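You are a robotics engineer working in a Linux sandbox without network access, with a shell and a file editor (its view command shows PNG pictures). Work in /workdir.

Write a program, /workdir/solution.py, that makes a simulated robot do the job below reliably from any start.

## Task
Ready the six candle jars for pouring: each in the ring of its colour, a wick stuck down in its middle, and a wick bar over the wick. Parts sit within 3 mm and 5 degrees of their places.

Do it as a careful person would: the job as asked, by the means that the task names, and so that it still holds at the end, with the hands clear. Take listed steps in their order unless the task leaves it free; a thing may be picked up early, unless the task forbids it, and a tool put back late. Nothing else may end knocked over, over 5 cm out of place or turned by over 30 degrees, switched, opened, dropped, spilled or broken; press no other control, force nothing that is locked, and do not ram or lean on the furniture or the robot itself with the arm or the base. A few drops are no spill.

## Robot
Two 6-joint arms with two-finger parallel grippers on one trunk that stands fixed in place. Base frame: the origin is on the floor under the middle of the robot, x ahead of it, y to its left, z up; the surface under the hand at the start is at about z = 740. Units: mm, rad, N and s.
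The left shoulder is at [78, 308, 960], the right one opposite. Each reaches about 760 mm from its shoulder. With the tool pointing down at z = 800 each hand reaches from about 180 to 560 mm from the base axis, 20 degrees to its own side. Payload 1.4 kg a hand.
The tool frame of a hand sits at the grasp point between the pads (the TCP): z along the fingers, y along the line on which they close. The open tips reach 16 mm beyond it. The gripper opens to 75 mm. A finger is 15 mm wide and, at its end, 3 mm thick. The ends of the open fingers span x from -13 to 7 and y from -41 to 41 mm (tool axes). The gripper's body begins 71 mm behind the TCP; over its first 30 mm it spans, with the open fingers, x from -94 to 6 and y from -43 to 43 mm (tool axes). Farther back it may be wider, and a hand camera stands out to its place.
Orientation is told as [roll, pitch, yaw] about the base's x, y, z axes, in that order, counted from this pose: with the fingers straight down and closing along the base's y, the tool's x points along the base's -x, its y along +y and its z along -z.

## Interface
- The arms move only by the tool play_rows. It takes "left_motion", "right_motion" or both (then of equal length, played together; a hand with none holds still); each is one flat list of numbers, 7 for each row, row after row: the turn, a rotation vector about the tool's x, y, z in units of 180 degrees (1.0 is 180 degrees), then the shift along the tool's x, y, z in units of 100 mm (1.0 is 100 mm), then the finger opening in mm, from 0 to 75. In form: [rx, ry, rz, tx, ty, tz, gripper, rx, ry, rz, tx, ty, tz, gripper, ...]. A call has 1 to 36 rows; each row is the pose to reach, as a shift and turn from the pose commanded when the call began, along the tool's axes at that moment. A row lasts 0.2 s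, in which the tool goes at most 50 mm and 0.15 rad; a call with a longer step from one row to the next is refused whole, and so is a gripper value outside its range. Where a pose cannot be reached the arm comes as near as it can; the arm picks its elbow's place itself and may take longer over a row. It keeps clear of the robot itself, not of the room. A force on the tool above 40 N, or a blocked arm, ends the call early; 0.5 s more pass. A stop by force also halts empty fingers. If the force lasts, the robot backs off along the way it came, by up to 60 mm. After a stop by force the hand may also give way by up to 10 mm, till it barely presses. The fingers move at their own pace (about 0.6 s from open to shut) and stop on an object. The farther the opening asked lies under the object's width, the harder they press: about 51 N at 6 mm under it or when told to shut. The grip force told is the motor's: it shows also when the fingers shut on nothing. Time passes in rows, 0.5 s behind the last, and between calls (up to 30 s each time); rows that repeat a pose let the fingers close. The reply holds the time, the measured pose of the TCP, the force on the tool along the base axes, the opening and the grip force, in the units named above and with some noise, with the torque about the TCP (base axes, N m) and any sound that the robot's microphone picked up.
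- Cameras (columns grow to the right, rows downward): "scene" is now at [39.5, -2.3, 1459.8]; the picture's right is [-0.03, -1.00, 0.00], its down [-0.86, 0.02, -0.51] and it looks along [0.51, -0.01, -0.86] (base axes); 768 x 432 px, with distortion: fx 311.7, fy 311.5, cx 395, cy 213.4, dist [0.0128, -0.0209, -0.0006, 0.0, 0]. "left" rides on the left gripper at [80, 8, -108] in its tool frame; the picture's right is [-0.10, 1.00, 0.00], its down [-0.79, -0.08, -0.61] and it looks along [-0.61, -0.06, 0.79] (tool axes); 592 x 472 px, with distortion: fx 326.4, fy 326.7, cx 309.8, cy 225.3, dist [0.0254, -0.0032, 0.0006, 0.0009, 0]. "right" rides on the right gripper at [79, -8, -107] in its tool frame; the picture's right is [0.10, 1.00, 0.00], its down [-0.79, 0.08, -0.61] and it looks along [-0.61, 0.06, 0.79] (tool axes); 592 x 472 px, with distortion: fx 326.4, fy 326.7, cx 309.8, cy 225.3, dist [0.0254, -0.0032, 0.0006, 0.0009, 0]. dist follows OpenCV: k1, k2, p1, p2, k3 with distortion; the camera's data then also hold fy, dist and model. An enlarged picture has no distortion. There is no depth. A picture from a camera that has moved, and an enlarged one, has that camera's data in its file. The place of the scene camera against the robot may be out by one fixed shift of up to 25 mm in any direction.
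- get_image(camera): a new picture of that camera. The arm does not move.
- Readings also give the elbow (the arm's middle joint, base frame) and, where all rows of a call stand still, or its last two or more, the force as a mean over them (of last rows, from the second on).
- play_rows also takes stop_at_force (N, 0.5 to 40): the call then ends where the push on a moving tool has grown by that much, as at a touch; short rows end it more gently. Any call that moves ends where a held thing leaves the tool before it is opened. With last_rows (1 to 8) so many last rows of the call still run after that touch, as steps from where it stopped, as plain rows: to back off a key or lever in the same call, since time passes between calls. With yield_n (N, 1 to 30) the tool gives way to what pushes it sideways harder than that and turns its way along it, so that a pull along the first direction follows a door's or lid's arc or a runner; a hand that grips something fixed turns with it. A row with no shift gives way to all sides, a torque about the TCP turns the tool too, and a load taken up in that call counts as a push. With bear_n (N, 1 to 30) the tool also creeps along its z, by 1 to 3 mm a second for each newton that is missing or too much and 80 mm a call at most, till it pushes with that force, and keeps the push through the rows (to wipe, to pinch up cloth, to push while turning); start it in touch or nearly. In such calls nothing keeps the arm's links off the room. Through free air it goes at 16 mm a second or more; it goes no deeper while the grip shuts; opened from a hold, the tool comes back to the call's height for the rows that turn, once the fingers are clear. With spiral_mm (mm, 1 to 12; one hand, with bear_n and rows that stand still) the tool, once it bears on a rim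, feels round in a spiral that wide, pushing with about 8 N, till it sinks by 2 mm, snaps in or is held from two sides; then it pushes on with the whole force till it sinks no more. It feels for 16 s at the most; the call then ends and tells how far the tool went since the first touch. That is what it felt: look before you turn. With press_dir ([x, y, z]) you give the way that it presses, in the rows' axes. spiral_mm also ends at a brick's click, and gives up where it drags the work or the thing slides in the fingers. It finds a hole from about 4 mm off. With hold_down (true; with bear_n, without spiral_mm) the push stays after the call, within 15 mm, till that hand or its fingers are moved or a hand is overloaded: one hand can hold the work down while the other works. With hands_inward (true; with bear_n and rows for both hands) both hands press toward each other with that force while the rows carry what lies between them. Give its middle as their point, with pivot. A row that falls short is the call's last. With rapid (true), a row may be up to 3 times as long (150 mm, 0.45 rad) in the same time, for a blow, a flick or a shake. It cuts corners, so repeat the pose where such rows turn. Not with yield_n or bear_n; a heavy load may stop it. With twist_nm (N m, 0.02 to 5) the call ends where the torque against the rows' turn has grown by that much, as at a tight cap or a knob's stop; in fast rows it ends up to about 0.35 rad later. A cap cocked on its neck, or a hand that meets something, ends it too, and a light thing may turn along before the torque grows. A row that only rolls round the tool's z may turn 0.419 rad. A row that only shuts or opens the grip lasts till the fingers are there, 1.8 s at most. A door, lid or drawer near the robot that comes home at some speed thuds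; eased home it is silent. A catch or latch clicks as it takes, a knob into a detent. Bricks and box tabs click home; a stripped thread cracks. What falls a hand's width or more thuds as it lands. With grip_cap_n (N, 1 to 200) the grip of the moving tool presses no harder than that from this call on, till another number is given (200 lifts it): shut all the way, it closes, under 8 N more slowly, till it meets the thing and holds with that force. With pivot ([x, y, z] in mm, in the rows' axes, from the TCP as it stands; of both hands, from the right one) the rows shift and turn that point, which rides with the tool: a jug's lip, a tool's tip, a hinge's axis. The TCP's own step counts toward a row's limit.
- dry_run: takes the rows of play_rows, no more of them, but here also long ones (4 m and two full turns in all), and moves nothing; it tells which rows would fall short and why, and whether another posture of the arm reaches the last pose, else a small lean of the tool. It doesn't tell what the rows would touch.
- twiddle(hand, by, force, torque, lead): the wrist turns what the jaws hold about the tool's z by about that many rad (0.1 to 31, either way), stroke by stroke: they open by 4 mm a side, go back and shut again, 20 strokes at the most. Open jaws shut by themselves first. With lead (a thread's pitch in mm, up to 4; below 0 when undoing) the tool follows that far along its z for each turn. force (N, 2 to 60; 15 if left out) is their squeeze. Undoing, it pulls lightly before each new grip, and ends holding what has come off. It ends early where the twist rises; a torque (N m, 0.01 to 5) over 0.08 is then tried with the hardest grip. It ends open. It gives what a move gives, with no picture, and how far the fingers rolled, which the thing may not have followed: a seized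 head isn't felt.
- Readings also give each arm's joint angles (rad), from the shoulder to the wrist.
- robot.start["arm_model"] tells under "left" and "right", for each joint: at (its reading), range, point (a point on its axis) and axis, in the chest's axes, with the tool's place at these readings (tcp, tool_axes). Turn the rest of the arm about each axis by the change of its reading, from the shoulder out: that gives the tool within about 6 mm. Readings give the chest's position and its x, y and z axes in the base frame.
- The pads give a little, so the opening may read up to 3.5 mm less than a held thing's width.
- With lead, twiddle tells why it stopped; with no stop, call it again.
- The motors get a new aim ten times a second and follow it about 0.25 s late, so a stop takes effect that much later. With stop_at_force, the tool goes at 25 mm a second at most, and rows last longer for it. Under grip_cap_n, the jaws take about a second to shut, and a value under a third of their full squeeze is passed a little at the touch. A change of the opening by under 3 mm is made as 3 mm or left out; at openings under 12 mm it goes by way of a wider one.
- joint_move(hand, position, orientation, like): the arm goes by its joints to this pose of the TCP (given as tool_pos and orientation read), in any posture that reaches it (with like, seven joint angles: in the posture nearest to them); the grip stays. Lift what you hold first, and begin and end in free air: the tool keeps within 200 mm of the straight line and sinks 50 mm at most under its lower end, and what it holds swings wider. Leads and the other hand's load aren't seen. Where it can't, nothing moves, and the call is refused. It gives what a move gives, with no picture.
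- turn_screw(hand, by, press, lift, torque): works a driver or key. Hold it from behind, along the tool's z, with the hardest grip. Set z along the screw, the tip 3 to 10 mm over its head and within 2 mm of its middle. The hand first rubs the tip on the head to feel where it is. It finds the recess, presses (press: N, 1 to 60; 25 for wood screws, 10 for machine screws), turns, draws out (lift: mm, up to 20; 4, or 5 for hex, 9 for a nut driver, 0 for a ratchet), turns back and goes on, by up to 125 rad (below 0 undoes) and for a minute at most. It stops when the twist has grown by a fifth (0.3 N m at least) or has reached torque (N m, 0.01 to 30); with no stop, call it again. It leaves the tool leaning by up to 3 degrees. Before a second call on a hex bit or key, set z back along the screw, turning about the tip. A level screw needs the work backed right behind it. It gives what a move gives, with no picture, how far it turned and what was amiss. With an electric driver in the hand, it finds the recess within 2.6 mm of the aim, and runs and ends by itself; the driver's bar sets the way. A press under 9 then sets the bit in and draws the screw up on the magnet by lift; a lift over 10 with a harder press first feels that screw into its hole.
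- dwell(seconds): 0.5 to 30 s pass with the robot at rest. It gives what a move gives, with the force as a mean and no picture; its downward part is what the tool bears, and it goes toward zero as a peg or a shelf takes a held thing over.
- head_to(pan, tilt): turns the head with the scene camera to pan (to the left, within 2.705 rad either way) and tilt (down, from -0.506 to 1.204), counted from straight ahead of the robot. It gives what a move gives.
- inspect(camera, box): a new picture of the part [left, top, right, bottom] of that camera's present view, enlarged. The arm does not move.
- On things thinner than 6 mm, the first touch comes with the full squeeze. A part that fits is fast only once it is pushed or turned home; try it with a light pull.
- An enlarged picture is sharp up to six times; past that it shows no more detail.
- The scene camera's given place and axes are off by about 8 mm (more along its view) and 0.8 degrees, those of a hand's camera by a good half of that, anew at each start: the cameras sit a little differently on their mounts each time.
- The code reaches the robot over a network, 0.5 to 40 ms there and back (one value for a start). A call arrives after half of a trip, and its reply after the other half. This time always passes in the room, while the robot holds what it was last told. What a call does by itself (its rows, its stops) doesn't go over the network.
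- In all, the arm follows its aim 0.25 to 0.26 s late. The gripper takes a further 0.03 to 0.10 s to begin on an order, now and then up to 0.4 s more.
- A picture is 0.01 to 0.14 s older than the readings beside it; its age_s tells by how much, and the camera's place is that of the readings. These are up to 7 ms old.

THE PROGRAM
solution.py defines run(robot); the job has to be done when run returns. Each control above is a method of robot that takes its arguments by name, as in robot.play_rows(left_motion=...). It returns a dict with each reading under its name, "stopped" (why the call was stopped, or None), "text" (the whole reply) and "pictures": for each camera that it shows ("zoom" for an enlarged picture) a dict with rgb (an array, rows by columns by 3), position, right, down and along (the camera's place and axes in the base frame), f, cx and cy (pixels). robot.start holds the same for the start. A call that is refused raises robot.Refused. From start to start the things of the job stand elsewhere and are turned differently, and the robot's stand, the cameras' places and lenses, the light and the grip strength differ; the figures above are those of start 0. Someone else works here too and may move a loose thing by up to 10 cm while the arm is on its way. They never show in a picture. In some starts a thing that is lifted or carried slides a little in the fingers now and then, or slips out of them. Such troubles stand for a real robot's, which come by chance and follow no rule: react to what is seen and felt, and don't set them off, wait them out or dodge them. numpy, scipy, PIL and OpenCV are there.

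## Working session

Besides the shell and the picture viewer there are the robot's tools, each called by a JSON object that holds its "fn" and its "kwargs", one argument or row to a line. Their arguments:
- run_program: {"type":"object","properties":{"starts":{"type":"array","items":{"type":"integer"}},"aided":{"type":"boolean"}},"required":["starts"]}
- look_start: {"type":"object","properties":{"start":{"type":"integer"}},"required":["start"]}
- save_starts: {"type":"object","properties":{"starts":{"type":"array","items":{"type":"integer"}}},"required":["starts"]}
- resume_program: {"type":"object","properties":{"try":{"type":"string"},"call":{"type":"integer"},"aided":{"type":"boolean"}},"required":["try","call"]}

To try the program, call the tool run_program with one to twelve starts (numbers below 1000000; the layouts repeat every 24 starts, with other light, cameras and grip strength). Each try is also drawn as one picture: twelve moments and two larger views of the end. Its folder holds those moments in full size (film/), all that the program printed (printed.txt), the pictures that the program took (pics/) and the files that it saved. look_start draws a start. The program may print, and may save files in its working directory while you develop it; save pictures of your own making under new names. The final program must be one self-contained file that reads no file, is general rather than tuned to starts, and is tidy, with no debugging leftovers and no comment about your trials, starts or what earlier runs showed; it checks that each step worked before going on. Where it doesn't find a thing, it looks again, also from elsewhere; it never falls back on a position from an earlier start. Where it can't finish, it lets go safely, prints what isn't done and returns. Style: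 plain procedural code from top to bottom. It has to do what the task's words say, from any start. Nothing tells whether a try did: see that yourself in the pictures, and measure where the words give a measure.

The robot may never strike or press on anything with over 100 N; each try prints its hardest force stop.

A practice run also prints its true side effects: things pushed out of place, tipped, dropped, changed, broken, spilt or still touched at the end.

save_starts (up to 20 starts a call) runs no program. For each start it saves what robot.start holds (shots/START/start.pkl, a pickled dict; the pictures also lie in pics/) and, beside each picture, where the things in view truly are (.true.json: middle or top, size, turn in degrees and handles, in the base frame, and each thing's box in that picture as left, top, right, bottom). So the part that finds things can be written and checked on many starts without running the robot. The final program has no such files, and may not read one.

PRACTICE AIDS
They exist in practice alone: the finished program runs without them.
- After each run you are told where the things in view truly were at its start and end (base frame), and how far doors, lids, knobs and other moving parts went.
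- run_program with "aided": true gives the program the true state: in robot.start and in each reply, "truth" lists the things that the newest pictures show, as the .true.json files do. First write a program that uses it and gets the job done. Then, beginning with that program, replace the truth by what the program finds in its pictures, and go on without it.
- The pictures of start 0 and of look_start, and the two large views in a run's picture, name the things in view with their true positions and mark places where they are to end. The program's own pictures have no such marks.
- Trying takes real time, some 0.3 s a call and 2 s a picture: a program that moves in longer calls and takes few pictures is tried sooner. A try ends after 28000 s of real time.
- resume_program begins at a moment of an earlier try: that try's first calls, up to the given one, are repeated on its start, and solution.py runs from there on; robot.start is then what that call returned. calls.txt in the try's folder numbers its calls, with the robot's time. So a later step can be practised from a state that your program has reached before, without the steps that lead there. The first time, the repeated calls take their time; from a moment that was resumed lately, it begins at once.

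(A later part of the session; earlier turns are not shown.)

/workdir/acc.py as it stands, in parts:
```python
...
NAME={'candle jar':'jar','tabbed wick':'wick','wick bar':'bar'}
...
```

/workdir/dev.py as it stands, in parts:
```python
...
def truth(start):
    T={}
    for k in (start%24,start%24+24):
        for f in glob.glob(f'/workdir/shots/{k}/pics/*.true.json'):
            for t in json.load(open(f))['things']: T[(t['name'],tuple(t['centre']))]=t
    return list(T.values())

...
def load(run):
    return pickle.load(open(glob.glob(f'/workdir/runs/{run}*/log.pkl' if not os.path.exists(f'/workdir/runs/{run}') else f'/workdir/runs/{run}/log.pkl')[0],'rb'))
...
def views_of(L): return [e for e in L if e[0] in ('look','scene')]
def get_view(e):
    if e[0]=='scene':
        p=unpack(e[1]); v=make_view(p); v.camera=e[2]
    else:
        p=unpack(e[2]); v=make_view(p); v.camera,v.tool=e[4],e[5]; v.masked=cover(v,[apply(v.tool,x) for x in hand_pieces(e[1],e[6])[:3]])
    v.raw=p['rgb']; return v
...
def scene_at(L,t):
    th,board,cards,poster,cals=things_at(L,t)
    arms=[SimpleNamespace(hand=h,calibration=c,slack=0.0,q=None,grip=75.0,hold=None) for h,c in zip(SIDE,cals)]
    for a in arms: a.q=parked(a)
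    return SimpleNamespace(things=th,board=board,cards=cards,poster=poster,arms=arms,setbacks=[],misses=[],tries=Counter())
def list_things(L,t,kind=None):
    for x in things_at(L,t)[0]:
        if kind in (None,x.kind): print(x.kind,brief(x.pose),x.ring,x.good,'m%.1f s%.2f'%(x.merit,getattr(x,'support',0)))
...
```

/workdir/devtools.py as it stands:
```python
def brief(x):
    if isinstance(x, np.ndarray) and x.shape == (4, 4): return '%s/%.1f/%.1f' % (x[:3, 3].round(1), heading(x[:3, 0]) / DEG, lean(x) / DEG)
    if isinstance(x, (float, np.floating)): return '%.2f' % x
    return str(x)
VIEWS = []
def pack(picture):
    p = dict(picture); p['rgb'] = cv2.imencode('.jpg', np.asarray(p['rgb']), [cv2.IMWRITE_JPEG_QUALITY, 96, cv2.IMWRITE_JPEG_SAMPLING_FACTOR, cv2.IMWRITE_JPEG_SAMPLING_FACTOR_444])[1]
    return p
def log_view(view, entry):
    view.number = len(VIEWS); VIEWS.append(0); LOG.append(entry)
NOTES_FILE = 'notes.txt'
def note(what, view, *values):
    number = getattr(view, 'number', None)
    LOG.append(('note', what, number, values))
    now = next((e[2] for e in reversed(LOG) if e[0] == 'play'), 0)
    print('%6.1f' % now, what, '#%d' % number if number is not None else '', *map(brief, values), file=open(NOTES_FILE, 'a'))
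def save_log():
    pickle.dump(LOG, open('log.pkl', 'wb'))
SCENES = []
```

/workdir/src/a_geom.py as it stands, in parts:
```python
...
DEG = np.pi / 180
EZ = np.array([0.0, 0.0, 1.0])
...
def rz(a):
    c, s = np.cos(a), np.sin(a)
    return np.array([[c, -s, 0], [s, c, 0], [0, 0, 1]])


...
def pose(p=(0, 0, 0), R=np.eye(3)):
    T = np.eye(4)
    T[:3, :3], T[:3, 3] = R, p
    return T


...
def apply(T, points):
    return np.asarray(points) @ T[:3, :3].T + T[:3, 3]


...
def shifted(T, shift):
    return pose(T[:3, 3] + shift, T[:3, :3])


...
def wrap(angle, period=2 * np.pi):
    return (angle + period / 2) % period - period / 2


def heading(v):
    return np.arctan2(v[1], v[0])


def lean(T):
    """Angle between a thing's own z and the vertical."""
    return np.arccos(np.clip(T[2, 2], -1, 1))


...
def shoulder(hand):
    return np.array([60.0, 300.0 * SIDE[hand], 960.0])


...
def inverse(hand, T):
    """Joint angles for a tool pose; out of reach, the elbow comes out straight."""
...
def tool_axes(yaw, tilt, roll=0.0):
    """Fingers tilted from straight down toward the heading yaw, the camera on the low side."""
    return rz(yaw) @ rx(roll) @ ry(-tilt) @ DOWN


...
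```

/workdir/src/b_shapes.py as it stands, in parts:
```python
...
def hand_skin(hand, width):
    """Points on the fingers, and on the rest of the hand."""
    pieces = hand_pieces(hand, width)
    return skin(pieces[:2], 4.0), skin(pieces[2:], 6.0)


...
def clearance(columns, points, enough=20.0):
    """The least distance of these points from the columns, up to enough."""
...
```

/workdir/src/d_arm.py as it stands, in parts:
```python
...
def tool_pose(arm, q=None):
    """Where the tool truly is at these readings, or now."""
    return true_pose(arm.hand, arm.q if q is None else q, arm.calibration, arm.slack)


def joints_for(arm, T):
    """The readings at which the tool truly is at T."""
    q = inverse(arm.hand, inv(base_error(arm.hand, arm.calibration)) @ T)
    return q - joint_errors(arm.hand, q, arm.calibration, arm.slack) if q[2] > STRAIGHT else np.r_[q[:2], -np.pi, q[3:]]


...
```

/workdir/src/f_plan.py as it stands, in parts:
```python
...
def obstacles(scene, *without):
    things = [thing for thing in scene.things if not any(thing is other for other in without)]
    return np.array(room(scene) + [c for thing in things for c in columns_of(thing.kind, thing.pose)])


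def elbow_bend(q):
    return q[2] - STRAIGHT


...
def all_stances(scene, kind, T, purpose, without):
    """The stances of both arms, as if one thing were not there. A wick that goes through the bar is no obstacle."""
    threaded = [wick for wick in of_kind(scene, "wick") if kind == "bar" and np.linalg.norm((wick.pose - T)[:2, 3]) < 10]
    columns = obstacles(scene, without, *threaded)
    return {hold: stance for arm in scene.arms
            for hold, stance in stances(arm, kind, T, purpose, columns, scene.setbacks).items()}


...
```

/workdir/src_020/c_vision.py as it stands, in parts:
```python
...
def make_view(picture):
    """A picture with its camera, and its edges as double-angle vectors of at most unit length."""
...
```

```bash
cd /workdir && cat > t27.py <<'EOF'
from dev import *
for run in sys.argv[1:]:
    L=load(run); E=[e for e in L if e[0]=='things']; th,board,cards,poster,cals=pickle.loads(E[0][1])
    s=scene_at(L,1e9); s.things=[t for t in th if t.kind=='bar']; print(run,board[:2,3],np.round(poster[0][:5],1), 'base',[c[:2] for c in cals])
    for t in s.things:
        P=all_stances(s,'bar',t.pose,'pick',t); Q=all_stances(s,'bar',t.pose,'turn',t)
        f=lambda P:[(h[0][0],round(h[1]/DEG),h[2],round(v.cost),round(heading(v.part[:3,0])/DEG)) for h,v in sorted(P.items(),key=lambda kv:kv[1].cost)[:3]]
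        print(brief(t.pose),f(P),'turn',f(Q)[:2])
EOF
python3 t27.py 020_start6 020_start20 020_start25
```

```text
020_start6 [573.95 -64.65] [ 898.6 -109.    -0.1  100.   220.1] base [array([-5.24, -3.98]), array([ 9.4 , -6.49])]
[ 671.7 -344.9  740. ]/155.3/0.0 [('r', 40, 4, 2, -25), ('r', 33, 12, 3, -25), ('r', 46, 4, 3, -25)] turn [('r', 46, 0, 5, -50), ('r', 40, 0, 6, 0)]
[ 679.1 -470.7  740. ]/168.3/0.0 [('r', 40, 4, 3, -12), ('r', 40, 12, 3, -12), ('r', 46, 4, 3, -12)] turn [('r', 46, 0, 3, -37), ('r', 51, 0, 4, 13)]
[ 579.8 -433.   740. ]/169.2/0.0 [('r', 15, 4, 1, -11), ('r', 25, 4, 1, -11), ('r', 15, 12, 1, -11)] turn [('r', 25, 0, 1, -36), ('r', 15, 0, 1, -36)]
[ 582.1 -263.1  740. ]/4.4/0.0 [('r', 15, 4, 0, 4), ('r', 25, 4, 1, 4), ('r', 15, 12, 1, 4)] turn [('r', 15, 0, 0, -21), ('r', 25, 0, 1, -21)]
[ 521.9 -377.6  740. ]/1.1/0.0 [('r', 5, 4, 0, 1), ('r', 15, 4, 0, 1), ('r', 25, 4, 1, 1)] turn [('r', 5, 0, 0, -24), ('r', 15, 0, 0, -24)]
[ 695.4 -282.4  740. ]/14.4/0.0 [('r', 40, 4, 2, 14), ('r', 46, 4, 3, 14), ('r', 40, 12, 3, 14)] turn [('r', 40, 0, 3, -11), ('r', 46, 0, 3, -11)]
020_start20 [ 493.07 -122.67] [ 808.3 -140.3   -0.2  100.   219.8] base [array([-37.65,  -9.71]), array([-49.88, -14.58])]
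[ 534.7 -352.3  740. ]/164.3/0.0 [('r', 15, 4, 1, -16), ('r', 25, 4, 1, -16), ('r', 15, 12, 1, -16)] turn [('r', 25, 0, 1, 9), ('r', 15, 0, 1, 9)]
[ 635.7 -278.3  740. ]/97.0/0.0 [] turn [('r', 46, 0, 8, -28)]
[ 725.7 -576.6  740. ]/127.7/0.0 [] turn []
[ 432.3 -445.9  740. ]/-2.1/0.0 [('r', 5, 4, 0, -2), ('r', 15, 4, 0, -2), ('r', 25, 4, 1, -2)] turn [('r', 5, 0, 0, -27), ('r', 15, 0, 0, -27)]
[ 453.4 -521.4  740. ]/13.0/0.0 [('r', 15, 4, 1, 13), ('r', 5, 4, 1, 13), ('r', 25, 4, 1, 13)] turn [('r', 15, 0, 0, -27), ('r', 5, 0, 1, 38)]
[ 608.5 -459.   740. ]/174.3/0.0 [('r', 40, 4, 2, -6), ('r', 40, 12, 3, -6), ('r', 46, 4, 3, -6)] turn [('r', 40, 0, 2, -31), ('r', 46, 0, 3, -31)]
020_start25 [505.13  -4.81] [826.9 -26.4   0.  100.  220.5] base [array([-1.76, 11.87]), array([-11.28,   3.71])]
[ 573.  -305.8  740. ]/170.5/0.0 [('r', 15, 4, 1, -9), ('r', 25, 4, 1, -9), ('r', 15, 12, 1, -9)] turn [('r', 25, 0, 1, 46), ('r', 33, 0, 2, 46)]
[ 691.7 -314.1  740. ]/153.3/0.0 [('r', 51, 4, 4, -27), ('r', 46, 4, 4, -27), ('r', 46, 12, 4, -27)] turn [('r', 46, 0, 3, -2), ('r', 40, 0, 8, -2)]
[683.7 -91.2 740. ]/91.8/0.0 [] turn [('r', 51, 0, 12, 37), ('r', 56, 0, 16, 37)]
[ 641.1 -232.   740. ]/137.1/0.0 [('r', 40, 12, 6, -43), ('r', 40, 4, 7, -43), ('r', 40, 20, 7, -43)] turn [('r', 33, 0, 1, 12), ('r', 40, 0, 2, 12)]
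[ 583.3 -480.8  740. ]/148.9/0.0 [('r', 25, 4, 1, -31), ('r', 33, 4, 2, -31), ('r', 25, 12, 2, -31)] turn [('r', 25, 0, 1, -6), ('r', 33, 0, 1, -6)]
[ 554.7 -367.1  740. ]/29.8/0.0 [('r', 15, 4, 1, 30), ('r', 25, 4, 1, 30), ('r', 15, 12, 2, 30)] turn [('r', 15, 0, 0, -10), ('r', 25, 0, 1, -10)]
```

```bash
cd /workdir && python3 - <<'EOF'
from dev import *
rows=[]
for k in range(24):
    for t in truth(k):
        x,y,z=t['centre']; r=min(np.hypot(x-60,y-300),np.hypot(x-60,y+300))
        if r>660: rows.append((k,t['name'][-4:],int(x),int(y),int(r),round(wrap((t['yaw'])*DEG-np.arctan2(y-np.sign(y)*300,x-60),np.pi)/DEG) if 'bar' in t['name'] else ''))
print(rows)
print([(t['centre'],t['yaw']) for t in truth(20) if 'bar' in t['name']])
L=load('020_start20'); list_things(L,90,'bar'); print(); list_things(L,700,'bar')
EOF
python3 summ.py 020_start20 640 1100 | cut -c1-150
```

```text
[(1, ' bar', 698, -96, 669, 74), (2, ' jar', 728, 355, 670, ''), (3, ' jar', 728, 324, 668, ''), (4, ' jar', 723, 372, 666, ''), (6, ' jar', 735, 323, 675, ''), (7, ' bar', 715, -415, 665, 32), (8, ' jar', 731, 427, 682, ''), (10, ' bar', 755, -323, 695, 5), (12, ' jar', 765, 402, 712, ''), (12, ' bar', 721, -226, 665, 10), (14, ' jar', 694, 19, 693, ''), (15, ' jar', 729, 254, 670, ''), (16, ' jar', 755, 247, 697, ''), (16, ' bar', 751, -310, 691, 34), (17, ' bar', 726, -263, 667, 78), (18, ' bar', 714, -186, 663, -7), (19, ' bar', 773, -227, 716, 1), (20, ' jar', 749, 181, 699, ''), (22, ' jar', 736, 327, 676, ''), (22, ' bar', 667, -20, 668, 81)]
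[([663.0, -265.0, 747.0], -83.0), ([563.0, -340.0, 747.0], -15.0), ([461.0, -434.0, 747.0], -2.0), ([482.0, -509.0, 747.0], 13.0)]
bar [ 534.7 -352.3  740. ]/164.3/0.0 None None m8.9 s0.91
bar [ 635.7 -278.3  740. ]/97.0/0.0 None None m7.4 s0.83
bar [ 725.7 -576.6  740. ]/127.7/0.0 None None m7.1 s0.81
bar [ 432.3 -445.9  740. ]/-2.1/0.0 None None m7.0 s0.80
bar [ 453.4 -521.4  740. ]/13.0/0.0 None None m6.8 s0.79
bar [ 608.5 -459.   740. ]/174.3/0.0 None None m6.7 s0.79

bar [ 534.7 -352.3  740. ]/164.4/0.0 None None m8.9 s0.91
bar [ 635.7 -278.4  740. ]/96.7/0.0 None None m7.7 s0.86
bar [ 432.3 -445.9  740. ]/-2.2/0.0 None None m7.4 s0.83
bar [ 725.7 -576.5  740. ]/127.6/0.0 None None m7.3 s0.82
bar [ 453.3 -521.4  740. ]/13.1/0.0 None None m7.1 s0.81
bar [ 608.5 -459.   740. ]/174.4/0.0 None None m6.3 s0.76
== 020_start20
 643 026 doubt wick 3 #123-123  0.33
 656 026 doubt wick 3 #127-127  0.72
 668 026 wick(450,-30)>3 r c2 t25 #131-134  0.36
 709 026 wick(362,-364)>4 r c0 t15 #138-141  0.06
 749 016 wick(304,-378)>5 r c0 t5 #145-148  0.05
 790 006 bar(534,-352)>0 r c20 t46 #152-155  0.61
 833 005 bar(537,-30)>0 l c23 t62 #159-162  0.83
 871 005 bar(539,-32)>0 r c35 t51 #166-167  !the jar is not seen in its ring !stopped in row 21 (right hand): the arm was bloc
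 909 005 doubt wick 0 #171-171  !the wick is not seen at its place
 925 005 doubt wick 0 #175-175  2.78
 939 005 doubt bar 0 #179-179  0.77
 952 005 bar(538,-32)>(390,100) l c55 t56 #183-183 
 983 005 wick(531,-32)>0 r c4 t40 #187-190  0.51
1031 005 bar(432,-445)>0 r c28 t51 #194-195  !the bar does not go over the wick
1081 005 doubt wick 2 #199-199  !the wick is not seen at its place
```

```bash
cd /workdir && python3 - <<'EOF'
from dev import *
L=load('020_start20'); s=scene_at(L,700); t=[t for t in s.things if t.kind=='bar' and t.pose[1,3]<-560][0]; arm=s.arms[1]; cols=obstacles(s,t)
print(arm.calibration[:3])
for yaw in (-52.4,-21):
  for offset in (4,20,30):
    r=''
    for tilt in (46,56,62,68,74):
        tool=pose(t.pose[:3,3],rz(yaw*DEG))@pose([-offset,0,19.5],tool_axes(0,tilt*DEG)); q=joints_for(arm,tool); qa=joints_for(arm,shifted(tool,42*EZ))
        b=apply(tool,hand_skin(arm.hand,38.0)[1])
        r+=' t%d bend %4.0f %4.0f body %2.0f z%3.0f|'%(tilt,elbow_bend(q)/DEG,elbow_bend(qa)/DEG,clearance(cols,b),b[:,2].min()-740)
    print(yaw,offset,r)
V=views_of(L); k=[i for i,v in enumerate(V) if v[0]=='scene'][:6]; print(k)
cv2.imwrite('v/a.png',np.vstack([get_view(V[i]).raw[:,:,::-1] for i in (k[0],k[4])]))
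EOF
```

```text
[-49.88 -14.58   0.31]
-52.4 4  t46 bend -104 -104 body 17 z 31| t56 bend -104 -104 body  0 z  6| t62 bend -104 -104 body  0 z-11| t68 bend -104 -104 body  0 z-27| t74 bend -104 -104 body  0 z-42|
-52.4 20  t46 bend -104 -104 body 17 z 31| t56 bend -104 -104 body  0 z  6| t62 bend -104 -104 body  0 z-11| t68 bend -104 -104 body  0 z-27| t74 bend -104 -104 body  0 z-42|
-52.4 30  t46 bend -104 -104 body 17 z 31| t56 bend -104 -104 body  0 z  6| t62 bend -104 -104 body  0 z-11| t68 bend -104 -104 body  0 z-27| t74 bend -104 -104 body  0 z-42|
-21 4  t46 bend -104 -104 body 20 z 31| t56 bend -104 -104 body 20 z  6| t62 bend -104 -104 body 20 z-11| t68 bend -104 -104 body 20 z-27| t74 bend -104 -104 body 20 z-42|
-21 20  t46 bend -104 -104 body 20 z 31| t56 bend -104 -104 body 20 z  6| t62 bend -104 -104 body 20 z-11| t68 bend -104 -104 body 20 z-27| t74 bend   16   24 body 20 z-42|
-21 30  t46 bend -104 -104 body 20 z 31| t56 bend -104 -104 body 20 z  6| t62 bend -104 -104 body 20 z-11| t68 bend   17   23 body 20 z-27| t74 bend   28   33 body 20 z-42|
[0, 1, 22, 23, 24, 29]
```

View /workdir/v/a.png

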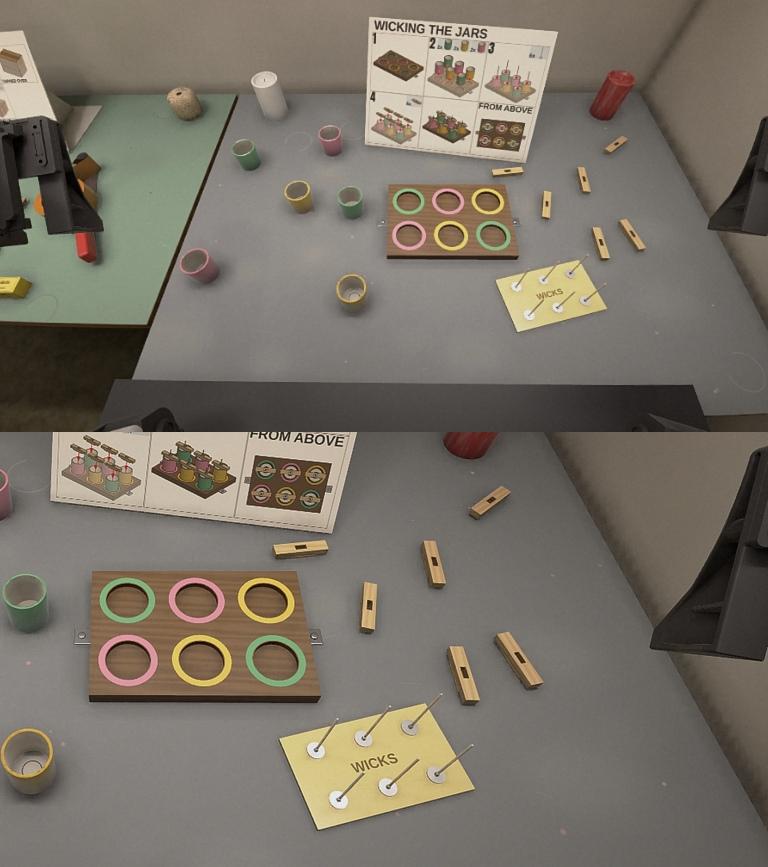

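```bash
cd /workdir && cat > t28.py <<'EOF'
from acc import *
for run in ('020_start2','020_start4','020_start6','020_start20','020_start25','020_start27'):
    L=load(run); s=scene_at(L,1e9); tr=[e for e in L if e[0]=='start truth'][0][1]; th=pickle.loads([e for e in L if e[0]=='things'][0][1])[0]
    D=[]
    for t in tr:
        c=[x for x in th if x.kind==NAME[t['name']]]; d=min((np.array(t['centre'][:2])-x.pose[:2,3] for x in c),key=np.linalg.norm)
        if np.linalg.norm(d)<40: D.append(d)
    off=np.median(D,0); r=''
    for a in s.arms:
        q=inverse(a.hand,pose(shoulder(a.hand)+[700,0,-200],tool_axes(0,56*DEG))); T=tool_pose(a,q)
        r+=' | %s reads r700 z760 t56 -> true %s t%.1f'%(a.hand[0],T[:3,3]+np.r_[off,0]-shoulder(a.hand)*[1,1,0],180-lean(T)/DEG)
    print(run,off,r)
# all things by my own detection in the start pictures
for k in range(24):
    S=pickle.load(open(f'shots/{k}/start.pkl','rb')); v=make_view(S['pictures']['scene'])
    print(k,Counter(t['name'][-3:] for t in truth(k)).values(),end='; ') if k<3 else None
EOF
python3 t28.py; ls shots | wc -l
```

```text
020_start2 [ 4.95 -8.96]  | l reads r700 z760 t56 -> true [693.13   6.53 769.77] t58.5 | r reads r700 z760 t56 -> true [698.98   4.24 764.04] t56.6
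020_start4 [-7.5  16.57]  | l reads r700 z760 t56 -> true [708.18  -3.64 754.73] t54.2 | r reads r700 z760 t56 -> true [695.57  -3.34 764.65] t57.1
020_start6 [-4.23  4.54]  | l reads r700 z760 t56 -> true [694.67   1.26 766.34] t57.4 | r reads r700 z760 t56 -> true [700.22   1.57 756.52] t54.5
020_start20 [27.08 12.29]  | l reads r700 z760 t56 -> true [697.5    0.48 769.78] t58.6 | r reads r700 z760 t56 -> true [690.83  -4.99 778.31] t60.6
020_start25 [15.02 -5.27]  | l reads r700 z760 t56 -> true [701.2    3.94 745.06] t52.0 | r reads r700 z760 t56 -> true [698.8   -8.48 756.24] t54.5
020_start27 [ -4.51 -11.58]  | l reads r700 z760 t56 -> true [707.13  -8.38 759.31] t56.1 | r reads r700 z760 t56 -> true [695.43  -4.46 765.86] t56.9
0 dict_values([6, 8, 6]); 1 dict_values([6, 6, 5]); 2 dict_values([6, 6, 7]); 40
```

```bash
cd /workdir && ls && wc -l src/* && cat src/a_geom.py src/b_shapes.py
```

```text
acc.py
an1.py
an2.py
an3.py
base.py
build.py
dev.py
devrun.py
devtools.py
ed.py
exp1.py
exp10.py
exp2.py
exp3.py
exp4.py
exp5.py
exp6.py
exp7.py
exp8.py
exp9.py
kin.py
lint.py
mont.py
p1.py
p2.py
p3.py
pics
runs
shots
solution.py
src
src_019
src_020
start0
summ.py
t0.py
t1.py
t10.py
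t11.py
t12.py
t13.py
t14.py
t15.py
t16.py
t17.py
t18.py
t19.py
t2.py
t20.py
t21.py
t22.py
t23.py
t24.py
t25.py
t26.py
t27.py
t28.py
t3.py
t4.py
t5.py
t6.py
t7.py
t8.py
t9.py
tools.py
v
  164 src/a_geom.py
  166 src/b_shapes.py
  172 src/c_vision.py
  273 src/d_arm.py
  389 src/e_scene.py
  230 src/f_plan.py
  269 src/g_hands.py
  148 src/h_job.py
 1811 total
"""Ready six candle jars: jars into their rings, wicks into the jars, bars over the wicks.

Units are mm, rad and N. A pose is a 4 x 4 matrix. The world is the robot's base frame, tied to
the ring board: both arms and the scene camera are calibrated against its rings.
"""
from collections import Counter
from functools import lru_cache
from itertools import product
from types import SimpleNamespace

import cv2
import numpy as np
from scipy.optimize import least_squares
from scipy.spatial import ConvexHull
from scipy.spatial.transform import Rotation

# ---------------------------------------------------------------- geometry

DEG = np.pi / 180
EZ = np.array([0.0, 0.0, 1.0])


def rx(a):
    c, s = np.cos(a), np.sin(a)
    return np.array([[1, 0, 0], [0, c, -s], [0, s, c]])


def ry(a):
    c, s = np.cos(a), np.sin(a)
    return np.array([[c, 0, s], [0, 1, 0], [-s, 0, c]])


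def rz(a):
    c, s = np.cos(a), np.sin(a)
    return np.array([[c, -s, 0], [s, c, 0], [0, 0, 1]])


def rot(vector):
    return cv2.Rodrigues(np.asarray(vector, float))[0]


def rotvec(R):
    return Rotation.from_matrix(R).as_rotvec()


def pose(p=(0, 0, 0), R=np.eye(3)):
    T = np.eye(4)
    T[:3, :3], T[:3, 3] = R, p
    return T


def inv(T):
    return pose(-T[:3, :3].T @ T[:3, 3], T[:3, :3].T)


def apply(T, points):
    return np.asarray(points) @ T[:3, :3].T + T[:3, 3]


def nudged(T, step):
    """T shifted by step[:3] and turned about its own origin by step[3:], both in outer axes."""
    return pose(T[:3, 3] + step[:3], rot(step[3:]) @ T[:3, :3])


def shifted(T, shift):
    return pose(T[:3, 3] + shift, T[:3, :3])


def step_to(A, B):
    """The step for which nudged(A, step) is B."""
    return np.r_[B[:3, 3] - A[:3, 3], rotvec(B[:3, :3] @ A[:3, :3].T)]


def unit(v):
    return v / (np.linalg.norm(v, axis=-1, keepdims=True) + 1e-12)


def wrap(angle, period=2 * np.pi):
    return (angle + period / 2) % period - period / 2


def heading(v):
    return np.arctan2(v[1], v[0])


def lean(T):
    """Angle between a thing's own z and the vertical."""
    return np.arccos(np.clip(T[2, 2], -1, 1))


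def upright(T):
    return pose(T[:3, 3], rz(heading(T[:3, 0])))


# ---------------------------------------------------------------- the arm's kinematics
# Joints: yaw, shoulder, elbow, wrist pitch, wrist swing, roll. With all at 0 the tool points down.

SIDE = {"left": 1, "right": -1}
DOWN = np.diag([-1.0, 1.0, -1.0])
UPPER_ARM, FOREARM, WRIST = 264.0, np.array([245.0, 0, 60]), 74.0
TO_TCP = np.array([-44, 0, -166.3])
STRAIGHT = -np.arctan2(FOREARM[0], FOREARM[2])
Q_MIN = np.array([-2.5, -1.5, STRAIGHT + 0.12, -3.05, -1.48, -2.01])
Q_MAX = np.array([2.5, 2.0, 1.42, -0.07, 1.48, 2.01])


def shoulder(hand):
    return np.array([60.0, 300.0 * SIDE[hand], 960.0])


def chain(hand, q):
    """The tool's pose, and a point on and the direction of each joint's axis."""
    R0 = rz(q[0])
    R1 = R0 @ ry(q[1])
    R2 = R1 @ ry(q[2])
    R3 = R2 @ ry(q[3])
    R4 = R3 @ rx(q[4])
    R5 = R4 @ rz(q[5])
    points = np.cumsum([shoulder(hand), 20 * R0[:, 0], UPPER_ARM * R1[:, 2], R2 @ FOREARM,
                        -WRIST * R3[:, 2], np.zeros(3)], axis=0)
    axes = np.array([EZ, R0[:, 1], R0[:, 1], R0[:, 1], R3[:, 0], R4[:, 2]])
    return pose(points[5] + R5 @ TO_TCP, R5 @ DOWN), points, axes


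def forward(hand, q):
    return chain(hand, q)[0]


def inverse(hand, T):
    """Joint angles for a tool pose; out of reach, the elbow comes out straight."""
    R = T[:3, :3] @ DOWN
    w = T[:3, 3] - R @ TO_TCP - shoulder(hand)
    yaw = heading(w)
    M = rz(-yaw) @ R
    pitch = np.arctan2(M[0, 2], M[2, 2])
    r = np.hypot(w[0], w[1]) - 20 + WRIST * np.sin(pitch)
    z = w[2] + WRIST * np.cos(pitch)
    fore = np.linalg.norm(FOREARM)
    bend = np.arccos(np.clip((r * r + z * z - UPPER_ARM ** 2 - fore ** 2) / (2 * UPPER_ARM * fore), -1, 1))
    lift = np.arctan2(r, z) - np.arctan2(fore * np.sin(bend), UPPER_ARM + fore * np.cos(bend))
    elbow = bend + STRAIGHT
    return np.array([yaw, lift, elbow, pitch - lift - elbow, -np.arcsin(np.clip(M[1, 2], -1, 1)),
                     np.arctan2(M[1, 0], M[1, 1])])


def within_limits(q, margin=0.0):
    return bool(np.all(q > Q_MIN + margin) and np.all(q < Q_MAX - margin))


def tool_axes(yaw, tilt, roll=0.0):
    """Fingers tilted from straight down toward the heading yaw, the camera on the low side."""
    return rz(yaw) @ rx(roll) @ ry(-tilt) @ DOWN


def gravity_torque(hand, q):
    """What the arm's own weight loads each joint with, in N m."""
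    T, points, axes = chain(hand, q)
    centres = np.vstack([(points[1:4] + points[2:5]) / 2, points[4], apply(T, [-40, 0, -100])])
    mass = np.array([1.47, 0.98, 0.47, 0.4, 0.6])
    carried = np.arange(1, 6) >= np.arange(6)[:, None]
    lever = ((centres - points[:, None]) * (mass * carried)[..., None]).sum(1)
    return -9.81e-3 * (axes[:, 0] * lever[:, 1] - axes[:, 1] * lever[:, 0])


# ---------------------------------------------------------------- shapes
# A part's origin is the middle of its underside, the board's and the card's the middle of its top.

TABLE = 740.0
BOARD_HALF, BOARD_TOP = np.array([95.0, 140.0]), 760.0
CARD_HALF, CARD_TOP = np.array([95.0, 55.0]), 745.0
RINGS = np.array([[x, y, 0] for x in (46.0, -46.0) for y in (92.0, 0.0, -92.0)])
RING_OUTER, POCKET_RADIUS, POCKET_DEPTH = 37.0, 29.0, 8.0
JAR_RADIUS, JAR_BORE, JAR_HEIGHT, JAR_FLOOR = 28.0, 25.0, 60.0, 6.0
TAB_RADIUS, TAB_HEIGHT, WICK_RADIUS, WICK_HEIGHT = 10.0, 1.9, 1.4, 88.0
BAR_HALF, BAR_HEIGHT, BOSS_HALF, BOSS_HEIGHT = np.array([38.0, 8.5]), 14.0, np.array([22.0, 8.5]), 4.0
SLOT_HALF = np.array([8.0, 3.5])
JAR_FLANK, JAR_FOOT = (26.9, 27.8), 26.0


def circle(radius, z, count):
    a = (np.arange(count) + 0.5) * 2 * np.pi / count
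    return np.c_[radius * np.cos(a), radius * np.sin(a), np.full(count, z)]


def prism(radius, low, high, count=16):
    return np.vstack([circle(radius, low, count), circle(radius, high, count)])


def block(half, low, high):
    return np.array([[x * half[0], y * half[1], z] for x in (-1, 1) for y in (-1, 1) for z in (low, high)])


# The corners of each shape's convex pieces.
PIECES = {
    "jar": [prism(JAR_RADIUS, 0, JAR_HEIGHT, 24)],
    "wick": [prism(TAB_RADIUS, 0, TAB_HEIGHT, 12), prism(WICK_RADIUS, 0, WICK_HEIGHT, 4)],
    "bar": [block(BAR_HALF, BOSS_HEIGHT, BAR_HEIGHT), block(BOSS_HALF, 0, BOSS_HEIGHT)],
}


def hand_pieces(hand, width):
    """Both fingers, the gripper's body, its motor, the camera's stalk and the camera, in tool axes."""
    profile = [(6, 16, 2.5), (-3, 15, 2.5), (6, 0, 5), (-18, 0, 5), (6, -64, 26), (-60, -44, 12), (-80, -64, 12)]
    fingers = [np.array([[x, side * (width / 2 + t), z] for x, z, thick in profile for t in (0, thick)])
               for side in (-1, 1)]
    y = 8 * SIDE[hand]
    camera = np.array([[x, y + t, z] for x, z in ((100, -124), (86, -106), (66, -120), (84, -138)) for t in (-14, 14)])
    return fingers + [block((50, 43), -95, -58) + [-44, 0, 0], prism(30, -190, -93, 8) + [-44, 0, 0],
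                      block((45, 10), -132, -116) + [30, y, 0], camera]


def skin(pieces, spacing):
    """Points all over the faces of convex pieces."""
    points = []
    for corners in pieces:
        for a, b, c in corners[ConvexHull(corners).simplices]:
            count = int(max(np.linalg.norm([b - a, c - a, c - b], axis=1)) / spacing) + 1
            i, j = np.triu_indices(count + 1)
            points.append(a + np.outer(count - j, b - a) / count + np.outer(i, c - a) / count)
    points = np.vstack(list(pieces) + points)
    return points[np.unique(np.round(points / spacing), axis=0, return_index=True)[1]]


@lru_cache(None)
def part_skin(kind):
    return skin(PIECES[kind], 5.0)


@lru_cache(None)
def hand_skin(hand, width):
    """Points on the fingers, and on the rest of the hand."""
    pieces = hand_pieces(hand, width)
    return skin(pieces[:2], 4.0), skin(pieces[2:], 6.0)


def round_edge(radius, z, up, outward, eye, count):
    """Points and tangents of the circle between a flat face (up: +-1) and a round one (outward: +-1)."""
    points, radial = circle(radius, z, count), circle(1, 0, count)
    view = unit(eye - points)
    seen = (up * view[:, 2] > 0.03) | ((outward > 0) & ((radial * view).sum(1) > 0.1))
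    return points[seen], np.cross(EZ, radial)[seen]


def straight_edge(a, b, spacing=3.0):
    count = max(3, int(np.linalg.norm(b - a) / spacing))
    return a + np.outer((np.arange(count) + 1) / (count + 1), b - a), np.tile(unit(b - a), (count, 1))


def flanks(radii, low, high, eye, spacing=3.0):
    """The two lines along which a round body stands out against its background."""
    spread = np.arccos(min(1.0, radii[1] / np.hypot(eye[0], eye[1])))
    sides = [rz(heading(eye) + side * spread)[:, 0] for side in (-1, 1)]
    return [straight_edge(radii[0] * side + low * EZ, radii[1] * side + high * EZ, spacing) for side in sides]


def block_edges(half, low, high, eye, top_only=False):
    corners = block(half, low, high)
    facing = [[eye[k] < corners[0, k] - 3, eye[k] > corners[7, k] + 3] for k in range(3)]
    edges = []
    for i in range(8):
        bits = (i >> 2, i >> 1 & 1, i & 1)
        for k in range(3):
            if not bits[k] and any(facing[m][bits[m]] for m in range(3) if m != k):
                if not top_only or (bits[2] and facing[2][1]):
                    edges.append(straight_edge(corners[i], corners[i + (4 >> k)], min(3.0, half[0] / 3)))
    return edges


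def outline(kind, eye):
    """Points and tangents of the edges that a shape shows to an eye, all in the shape's own axes."""
    if kind == "jar":
        edges = [round_edge(JAR_RADIUS, JAR_HEIGHT, 1, 1, eye, 48), round_edge(JAR_BORE, JAR_HEIGHT, 1, -1, eye, 48),
                 round_edge(JAR_FOOT, 0, -1, 1, eye, 36)] + flanks(JAR_FLANK, 0, JAR_HEIGHT, eye)
    elif kind == "wick":
        edges = [round_edge(TAB_RADIUS, TAB_HEIGHT, 1, 1, eye, 32), round_edge(TAB_RADIUS, 0, -1, 1, eye, 24)]
        edges += flanks((WICK_RADIUS, WICK_RADIUS), 10, WICK_HEIGHT - 2, eye)
    elif kind == "wick end":
        edges = flanks((WICK_RADIUS, WICK_RADIUS), WICK_HEIGHT - 22, WICK_HEIGHT - 2, eye, 1.5)
    elif kind == "bar":
        edges = block_edges(BAR_HALF, BOSS_HEIGHT, BAR_HEIGHT, eye) + block_edges(SLOT_HALF, 0, BAR_HEIGHT, eye, True)
    elif kind == "card":
        edges = block_edges(CARD_HALF, TABLE - CARD_TOP, 0, eye, True)
    elif kind == "ring":
        edges = [round_edge(RING_OUTER, 0, 1, -1, eye, 48), round_edge(POCKET_RADIUS, 0, 1, -1, eye, 48)]
    else:
        rings = [(middle, outline("ring", eye - middle)) for middle in RINGS]
        edges = [(points[::2] + middle, tangents[::2]) for middle, (points, tangents) in rings]
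    return np.vstack([e[0] for e in edges]), np.vstack([e[1] for e in edges])


# Obstacles are upright columns. Their footprint is what lies within thickness of the line that runs
# round a rectangle at the distance radius: a box, a disc or a ring.

def column(T, top, half=(0, 0), thickness=0.0, radius=0.0):
    return [T[0, 3], T[1, 3], heading(T[:3, 0]), half[0], half[1], thickness, radius, top]


def plan_distances(columns, points):
    """Seen from above, how far each point (across) is from each column (down)."""
    x, y, yaw, half_x, half_y, thickness, radius, _ = np.array(columns).T[..., None]
    dx, dy, c, s = points[:, 0] - x, points[:, 1] - y, np.cos(yaw), np.sin(yaw)
    u, v = np.maximum(np.abs(c * dx + s * dy) - half_x, 0), np.maximum(np.abs(c * dy - s * dx) - half_y, 0)
    return np.maximum(np.abs(np.sqrt(u * u + v * v) - radius) - thickness, 0)


def clearance(columns, points, enough=20.0):
    """The least distance of these points from the columns, up to enough."""
    columns, centre = np.array(columns), points.mean(0)
    spread = np.linalg.norm(points[:, :2] - centre[:2], axis=1).max()
    near = plan_distances(columns, centre[None])[:, 0] < spread + enough
    near &= columns[:, -1] > points[:, 2].min() - enough
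    if not near.any():
        return enough
    columns = columns[near]
    points = points[points[:, 2] < columns[:, -1].max() + enough]
    above = np.maximum(points[:, 2] - columns[:, -1:], 0)
    return min(enough, np.sqrt(np.min(plan_distances(columns, points) ** 2 + above ** 2)))


def columns_of(kind, T):
    """A part as obstacles."""
    z = T[2, 3]
    if kind == "jar" and lean(T) < 5 * DEG:
        return [column(T, z + JAR_HEIGHT, thickness=(JAR_RADIUS - JAR_BORE) / 2, radius=(JAR_RADIUS + JAR_BORE) / 2)]
    if kind == "wick" and lean(T) < 5 * DEG:
        return [column(T, z + TAB_HEIGHT, thickness=TAB_RADIUS), column(T, z + WICK_HEIGHT, thickness=WICK_RADIUS)]
    corners = apply(T, np.vstack(PIECES[kind]))
    centre, size, turn = cv2.minAreaRect(corners[:, :2].astype(np.float32))
    return [column(pose([*centre, 0], rz(turn * DEG)), corners[:, 2].max(), np.array(size) / 2)]
```

```bash
cd /workdir && cat src/f_plan.py
```

```text
# ---------------------------------------------------------------- planning
# A hold tells how a hand has a part: how far the fingers are tilted, and for a bar how far off its
# middle they are. A stance is a pose of the tool for picking up or setting down with such a hold.

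TILTS = np.array([5, 15, 25, 33, 40, 46, 51, 56, 62]) * DEG
GRIP_HEIGHT = {"jar": 42.0, "wick": 70.0, "bar": 19.5}
THICKNESS = {"jar": 2 * JAR_FLANK[1], "wick": 2 * WICK_RADIUS, "bar": 2 * BAR_HALF[1]}
PICK_OPENING = {"jar": OPEN, "wick": 28.0, "bar": 38.0}
RELEASE_OPENING = {"jar": 68.0, "wick": 16.0, "bar": 27.0}
PICK_LIFT = {"jar": 48.0, "wick": 42.0, "bar": 42.0}
PLACE_LIFT = {"jar": 45.0, "wick": 64.0, "bar": 44.0}
DETOUR = {"jar": 15.0, "wick": 60.0, "bar": 15.0}
FLAT_VIEW = {"jar": 0.0, "wick": 8.0, "bar": 45.0}  # what it costs when the camera sees a seat almost edge-on
SEAT_ROOM = {"jar": 36.0, "wick": 28.0, "bar": 42.0}
SAFE_GAP = 14.0
SWELLING = np.array([0, 0, 0, 0, 0, 8.0, 0, 18.0])  # added to low obstacles that the hand travels over


def is_done(scene, kind, ring):
    return any(thing.ring == ring and thing.good for thing in of_kind(scene, kind))


def own_body(arm):
    """The arm's foot and its half of the robot's stand."""
    T = base_error(arm.hand, arm.calibration)
    return [column(T @ pose(shoulder(arm.hand)), 1020.0, thickness=60.0),
            column(T @ pose([0, 210 * SIDE[arm.hand], 0]), 860.0, (158, 210))]


def room(scene):
    """The fixed obstacles. Beyond the things of the job there may be walls, so that counts as blocked."""
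    y = [thing.pose[1, 3] for thing in scene.things]
    left, right = max(y + [330]) + 120, min(y + [-330]) - 120
    far = max([thing.pose[0, 3] for thing in scene.things] + [760]) + 65
    walls = [column(pose([500, side, 0]), TALL, (500, 100)) for side in (left + 100, right - 100)]
    walls.append(column(pose([far + 100, 0, 0]), TALL, (100, 1000)))
    return floors(scene) + scene.poster + walls + [c for arm in scene.arms for c in own_body(arm)]


def obstacles(scene, *without):
    things = [thing for thing in scene.things if not any(thing is other for other in without)]
    return np.array(room(scene) + [c for thing in things for c in columns_of(thing.kind, thing.pose)])


def elbow_bend(q):
    return q[2] - STRAIGHT


def strain(q):
    """How awkward a posture is: a nearly straight arm and a bent wrist make the tool unsteady."""
    return max(0.0, 42 - elbow_bend(q) / DEG) ** 2 / 50 + (q[4] / 0.6) ** 2 + (q[5] / 1.3) ** 2


def stance_cost(arm, tool, lift, widths, columns):
    """The cost of coming straight down to this pose with the fingers at these widths; infinite if that won't do."""
    q, above = joints_for(arm, tool), joints_for(arm, shifted(tool, lift * EZ))
    if not (within_limits(q, 0.1) and within_limits(above, 0.1)):
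        return np.inf
    body = apply(tool, hand_skin(arm.hand, widths[0])[1])
    body_gap = min(clearance(columns, body), body[:, 2].min() - TABLE)
    if body_gap < 5:
        return np.inf
    finger_gap = min(clearance(columns, apply(tool, hand_skin(arm.hand, width)[0]), 10.0) for width in widths)
    if finger_gap < 2.5:
        return np.inf
    return (strain(q) + strain(above)) / 2 + (20 - body_gap) ** 2 / 16 + (10 - finger_gap) ** 2 / 10


def ways_round(arm, kind, T, purpose):
    """The ways in which the hand can stand at a part: offset along it, yaw, roll, and what that costs."""
    outward = heading(T[:3, 3] - shoulder(arm.hand))
    if kind != "bar":
        return [(0, outward + swing * DEG, 0, 0) for swing in (0, 15, -15, 30, -30, 50, -50, 70, -70, 90, -90)]
    along = outward + wrap(heading(T[:3, 0]) - outward, np.pi)
    if purpose == "turn":
        return [(0, along + askew * DEG, 0, 0) for askew in (55, -55, 40, -40, 25, -25)]
    ends = (along, along - np.copysign(np.pi, along - outward))
    if purpose == "pick":
        return [(offset, yaw, 0, (offset / 12) ** 2) for offset in (4, 12, 20) for yaw in ends]
    return [(offset, yaw, np.copysign(roll, wrap(outward - yaw)) * DEG, (roll / 3.5) ** 2)
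            for offset in (4, 12, 20) for yaw in ends for roll in (0, 4, 7, 10, 12, 14)]


def stances(arm, kind, T, purpose, columns, setbacks):
    """For each hold, the best stance in which this arm can pick, place or turn a part at T."""
    lift = (PLACE_LIFT if purpose == "place" else PICK_LIFT)[kind]
    opening = {"pick": PICK_OPENING[kind], "place": RELEASE_OPENING[kind], "turn": OPEN}[purpose]
    best = {}
    for offset, yaw, roll, extra in ways_round(arm, kind, T, purpose):
        for tilt in TILTS:
            part = pose(T[:3, 3], rz(yaw) @ rx(roll))
            tool = part @ pose([-offset, 0, GRIP_HEIGHT[kind]], tool_axes(0, tilt))
            tried = sum(np.all(np.abs(tool - other)[:3] < [0.2, 0.2, 0.2, 12]) for other in setbacks)
            hold, least = (arm.hand, tilt, offset), extra + (tilt / 0.5) ** 2 + 6 * tried
            if purpose == "place" and tilt > 42 * DEG:
                least += FLAT_VIEW[kind]
            bound = best[hold].cost if hold in best else np.inf
            if least + strain(joints_for(arm, tool)) < bound:
                cost = least + stance_cost(arm, tool, lift, (opening, THICKNESS[kind]), columns)
                if cost < bound:
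                    best[hold] = SimpleNamespace(arm=arm, hold=hold, part=part, tool=tool, lift=lift, opening=opening,
                                                 cost=cost)
    return best


def all_stances(scene, kind, T, purpose, without):
    """The stances of both arms, as if one thing were not there. A wick that goes through the bar is no obstacle."""
    threaded = [wick for wick in of_kind(scene, "wick") if kind == "bar" and np.linalg.norm((wick.pose - T)[:2, 3]) < 10]
    columns = obstacles(scene, without, *threaded)
    return {hold: stance for arm in scene.arms
            for hold, stance in stances(arm, kind, T, purpose, columns, scene.setbacks).items()}


def ways_to_take(scene, thing):
    """The stances for picking a thing up; a bar comes off its wick the way that it went on."""
    on_wick = thing.kind == "bar" and thing.ring is not None
    return all_stances(scene, thing.kind, thing.pose, "place" if on_wick else "pick", thing)


def cheapest(options):
    return min(filter(None, options), key=lambda option: option.cost, default=None)


def carry(thing, picks, places, ring=None, extra=0.0):
    """The best way to take a thing from one of these stances to another with the same hold."""
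    return cheapest(SimpleNamespace(thing=thing, pick=picks[hold], place=places[hold], ring=ring,
                                    cost=picks[hold].cost + places[hold].cost + extra) for hold in picks if hold in places)


def free_spots(scene, thing):
    """Places on the bare table, with room around them, that both arms reach well."""
    places = grid((270, -200), (440, 201), 20.0, TABLE)
    gaps = plan_distances(obstacles(scene, thing), places).min(0)
    order = np.argsort(np.linalg.norm(places[:, :2] - [350, 0], axis=1) - 3 * np.minimum(gaps, 80))
    spots = []
    for place in places[order][gaps[order] > 45]:
        if all(np.linalg.norm(place - other) > 70 for other in spots):
            spots.append(place)
    return [pose(place) for place in spots[:4]]


def ways_to_leave(scene, thing):
    """For each free spot, the stances for setting a thing down there."""
    return [all_stances(scene, thing.kind, spot, "pick", thing) for spot in free_spots(scene, thing)]


def carry_by_stages(scene, thing, picks, places):
    """The first half of a carry that sets the thing down on the way, to take it anew."""
    options = []
    for there in ways_to_leave(scene, thing):
        onward = carry(thing, there, places)
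        options.append(onward and carry(thing, picks, there, extra=onward.cost + DETOUR[thing.kind]))
    return cheapest(options)


def pinch_round(scene, thing):
    """Fingers that close askew on a bar turn it their way; that brings one that lies crosswise within reach."""
    stance = cheapest(all_stances(scene, "bar", thing.pose, "turn", thing).values())
    return stance and SimpleNamespace(thing=thing, pick=stance, place=None, ring=None, cost=stance.cost + 40)


def in_the_way(scene, kind, ring):
    """The uppermost thing that is on or near a seat, other than the parts that belong under it."""
    centre, below = seat(scene, kind, ring)[None, :3, 3], KINDS[:KINDS.index(kind)]
    things = [thing for thing in scene.things if not (thing.ring == ring and thing.kind in below)
              and plan_distances(columns_of(thing.kind, thing.pose), centre).min() < SEAT_ROOM[kind]]
    return max(things, key=lambda thing: KINDS.index(thing.kind), default=None)


def clear_away(scene, thing):
    picks = ways_to_take(scene, thing)
    return cheapest(carry(thing, picks, there) for there in ways_to_leave(scene, thing))


def move_to(scene, kind, ring, things, picks):
    """The best move toward seating one of these things, which can be picked from these stances, at a ring."""
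    there = in_the_way(scene, kind, ring)
    if there and (there.kind != kind or ring not in there.rings):
        return clear_away(scene, there)
    places = all_stances(scene, kind, seat(scene, kind, ring), "place", there)
    suited = [(thing, stances) for thing, stances in zip(things, picks)
              if thing is there or (not there and thing.ring is None and ring in thing.rings)]
    move = cheapest(carry(thing, stances, places, ring) for thing, stances in suited)
    if places and (move is None or (move.cost > 30 and not there)):
        nearest = sorted((pair for pair in suited if pair[1]), key=lambda pair: cheapest(pair[1].values()).cost)[:1]
        move = cheapest([move] + [carry_by_stages(scene, thing, stances, places) for thing, stances in nearest])
    if places and kind == "bar" and (move is None or move.cost > 60):
        move = cheapest([move] + [pinch_round(scene, thing) for thing, _ in suited if thing.ring is None])
    return move


def open_rings(scene, kind):
    """The rings at which a part of this kind comes next."""
    return [ring for ring in range(len(RINGS)) if not is_done(scene, kind, ring)
            and all(is_done(scene, other, ring) for other in KINDS[:KINDS.index(kind)])]


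def next_move(scene, kind):
    """The best move toward seating one more part of this kind, the far row first; None if there is none."""
    rings = open_rings(scene, kind)
    things = [thing for thing in of_kind(scene, kind) if rings and not thing.good]
    picks = [ways_to_take(scene, thing) for thing in things]
    return next(filter(None, (move_to(scene, kind, ring, things, picks) for ring in rings)), None)


def raised(q, angle):
    """The posture with the shoulder raised, and the wrist keeping the tool's tilt as far as it can."""
    return np.clip(q + [0, -angle, 0, angle, 0, 0], Q_MIN, Q_MAX - 0.02)


def route(arm, goal, columns, load):
    """A joint path to goal, no higher than it must be to keep the hand and its load clear."""
    points, options = np.vstack([*hand_skin(arm.hand, arm.grip), load]), []
    swollen = columns + np.outer(columns[:, -1] < 1000, SWELLING)

    def least_gap(a, b, columns):
        placed = (apply(tool_pose(arm, q), points) for q in np.linspace(a, b, int(np.abs(b - a).max() / 0.02) + 2))
        return min(min(clearance(columns, at, SAFE_GAP), at[:, 2].min() - TABLE) for at in placed)

    for height in np.arange(0, 330, 25):
        up, over = (raised(q, max(0.0, TABLE + 75 + height - tool_pose(arm, q)[2, 3]) / 400) for q in (arm.q, goal))
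        short = SAFE_GAP - least_gap(up, over, swollen)
        for end, top in ((arm.q, up), (goal, over)):
            short += max(0.0, least_gap(end, end, columns) - least_gap(end, top, columns) - 2)
        options.append((short, height, [up, over, goal]))
        if short <= 0:
            break
    return min(options, key=lambda option: option[:2])[2]
```

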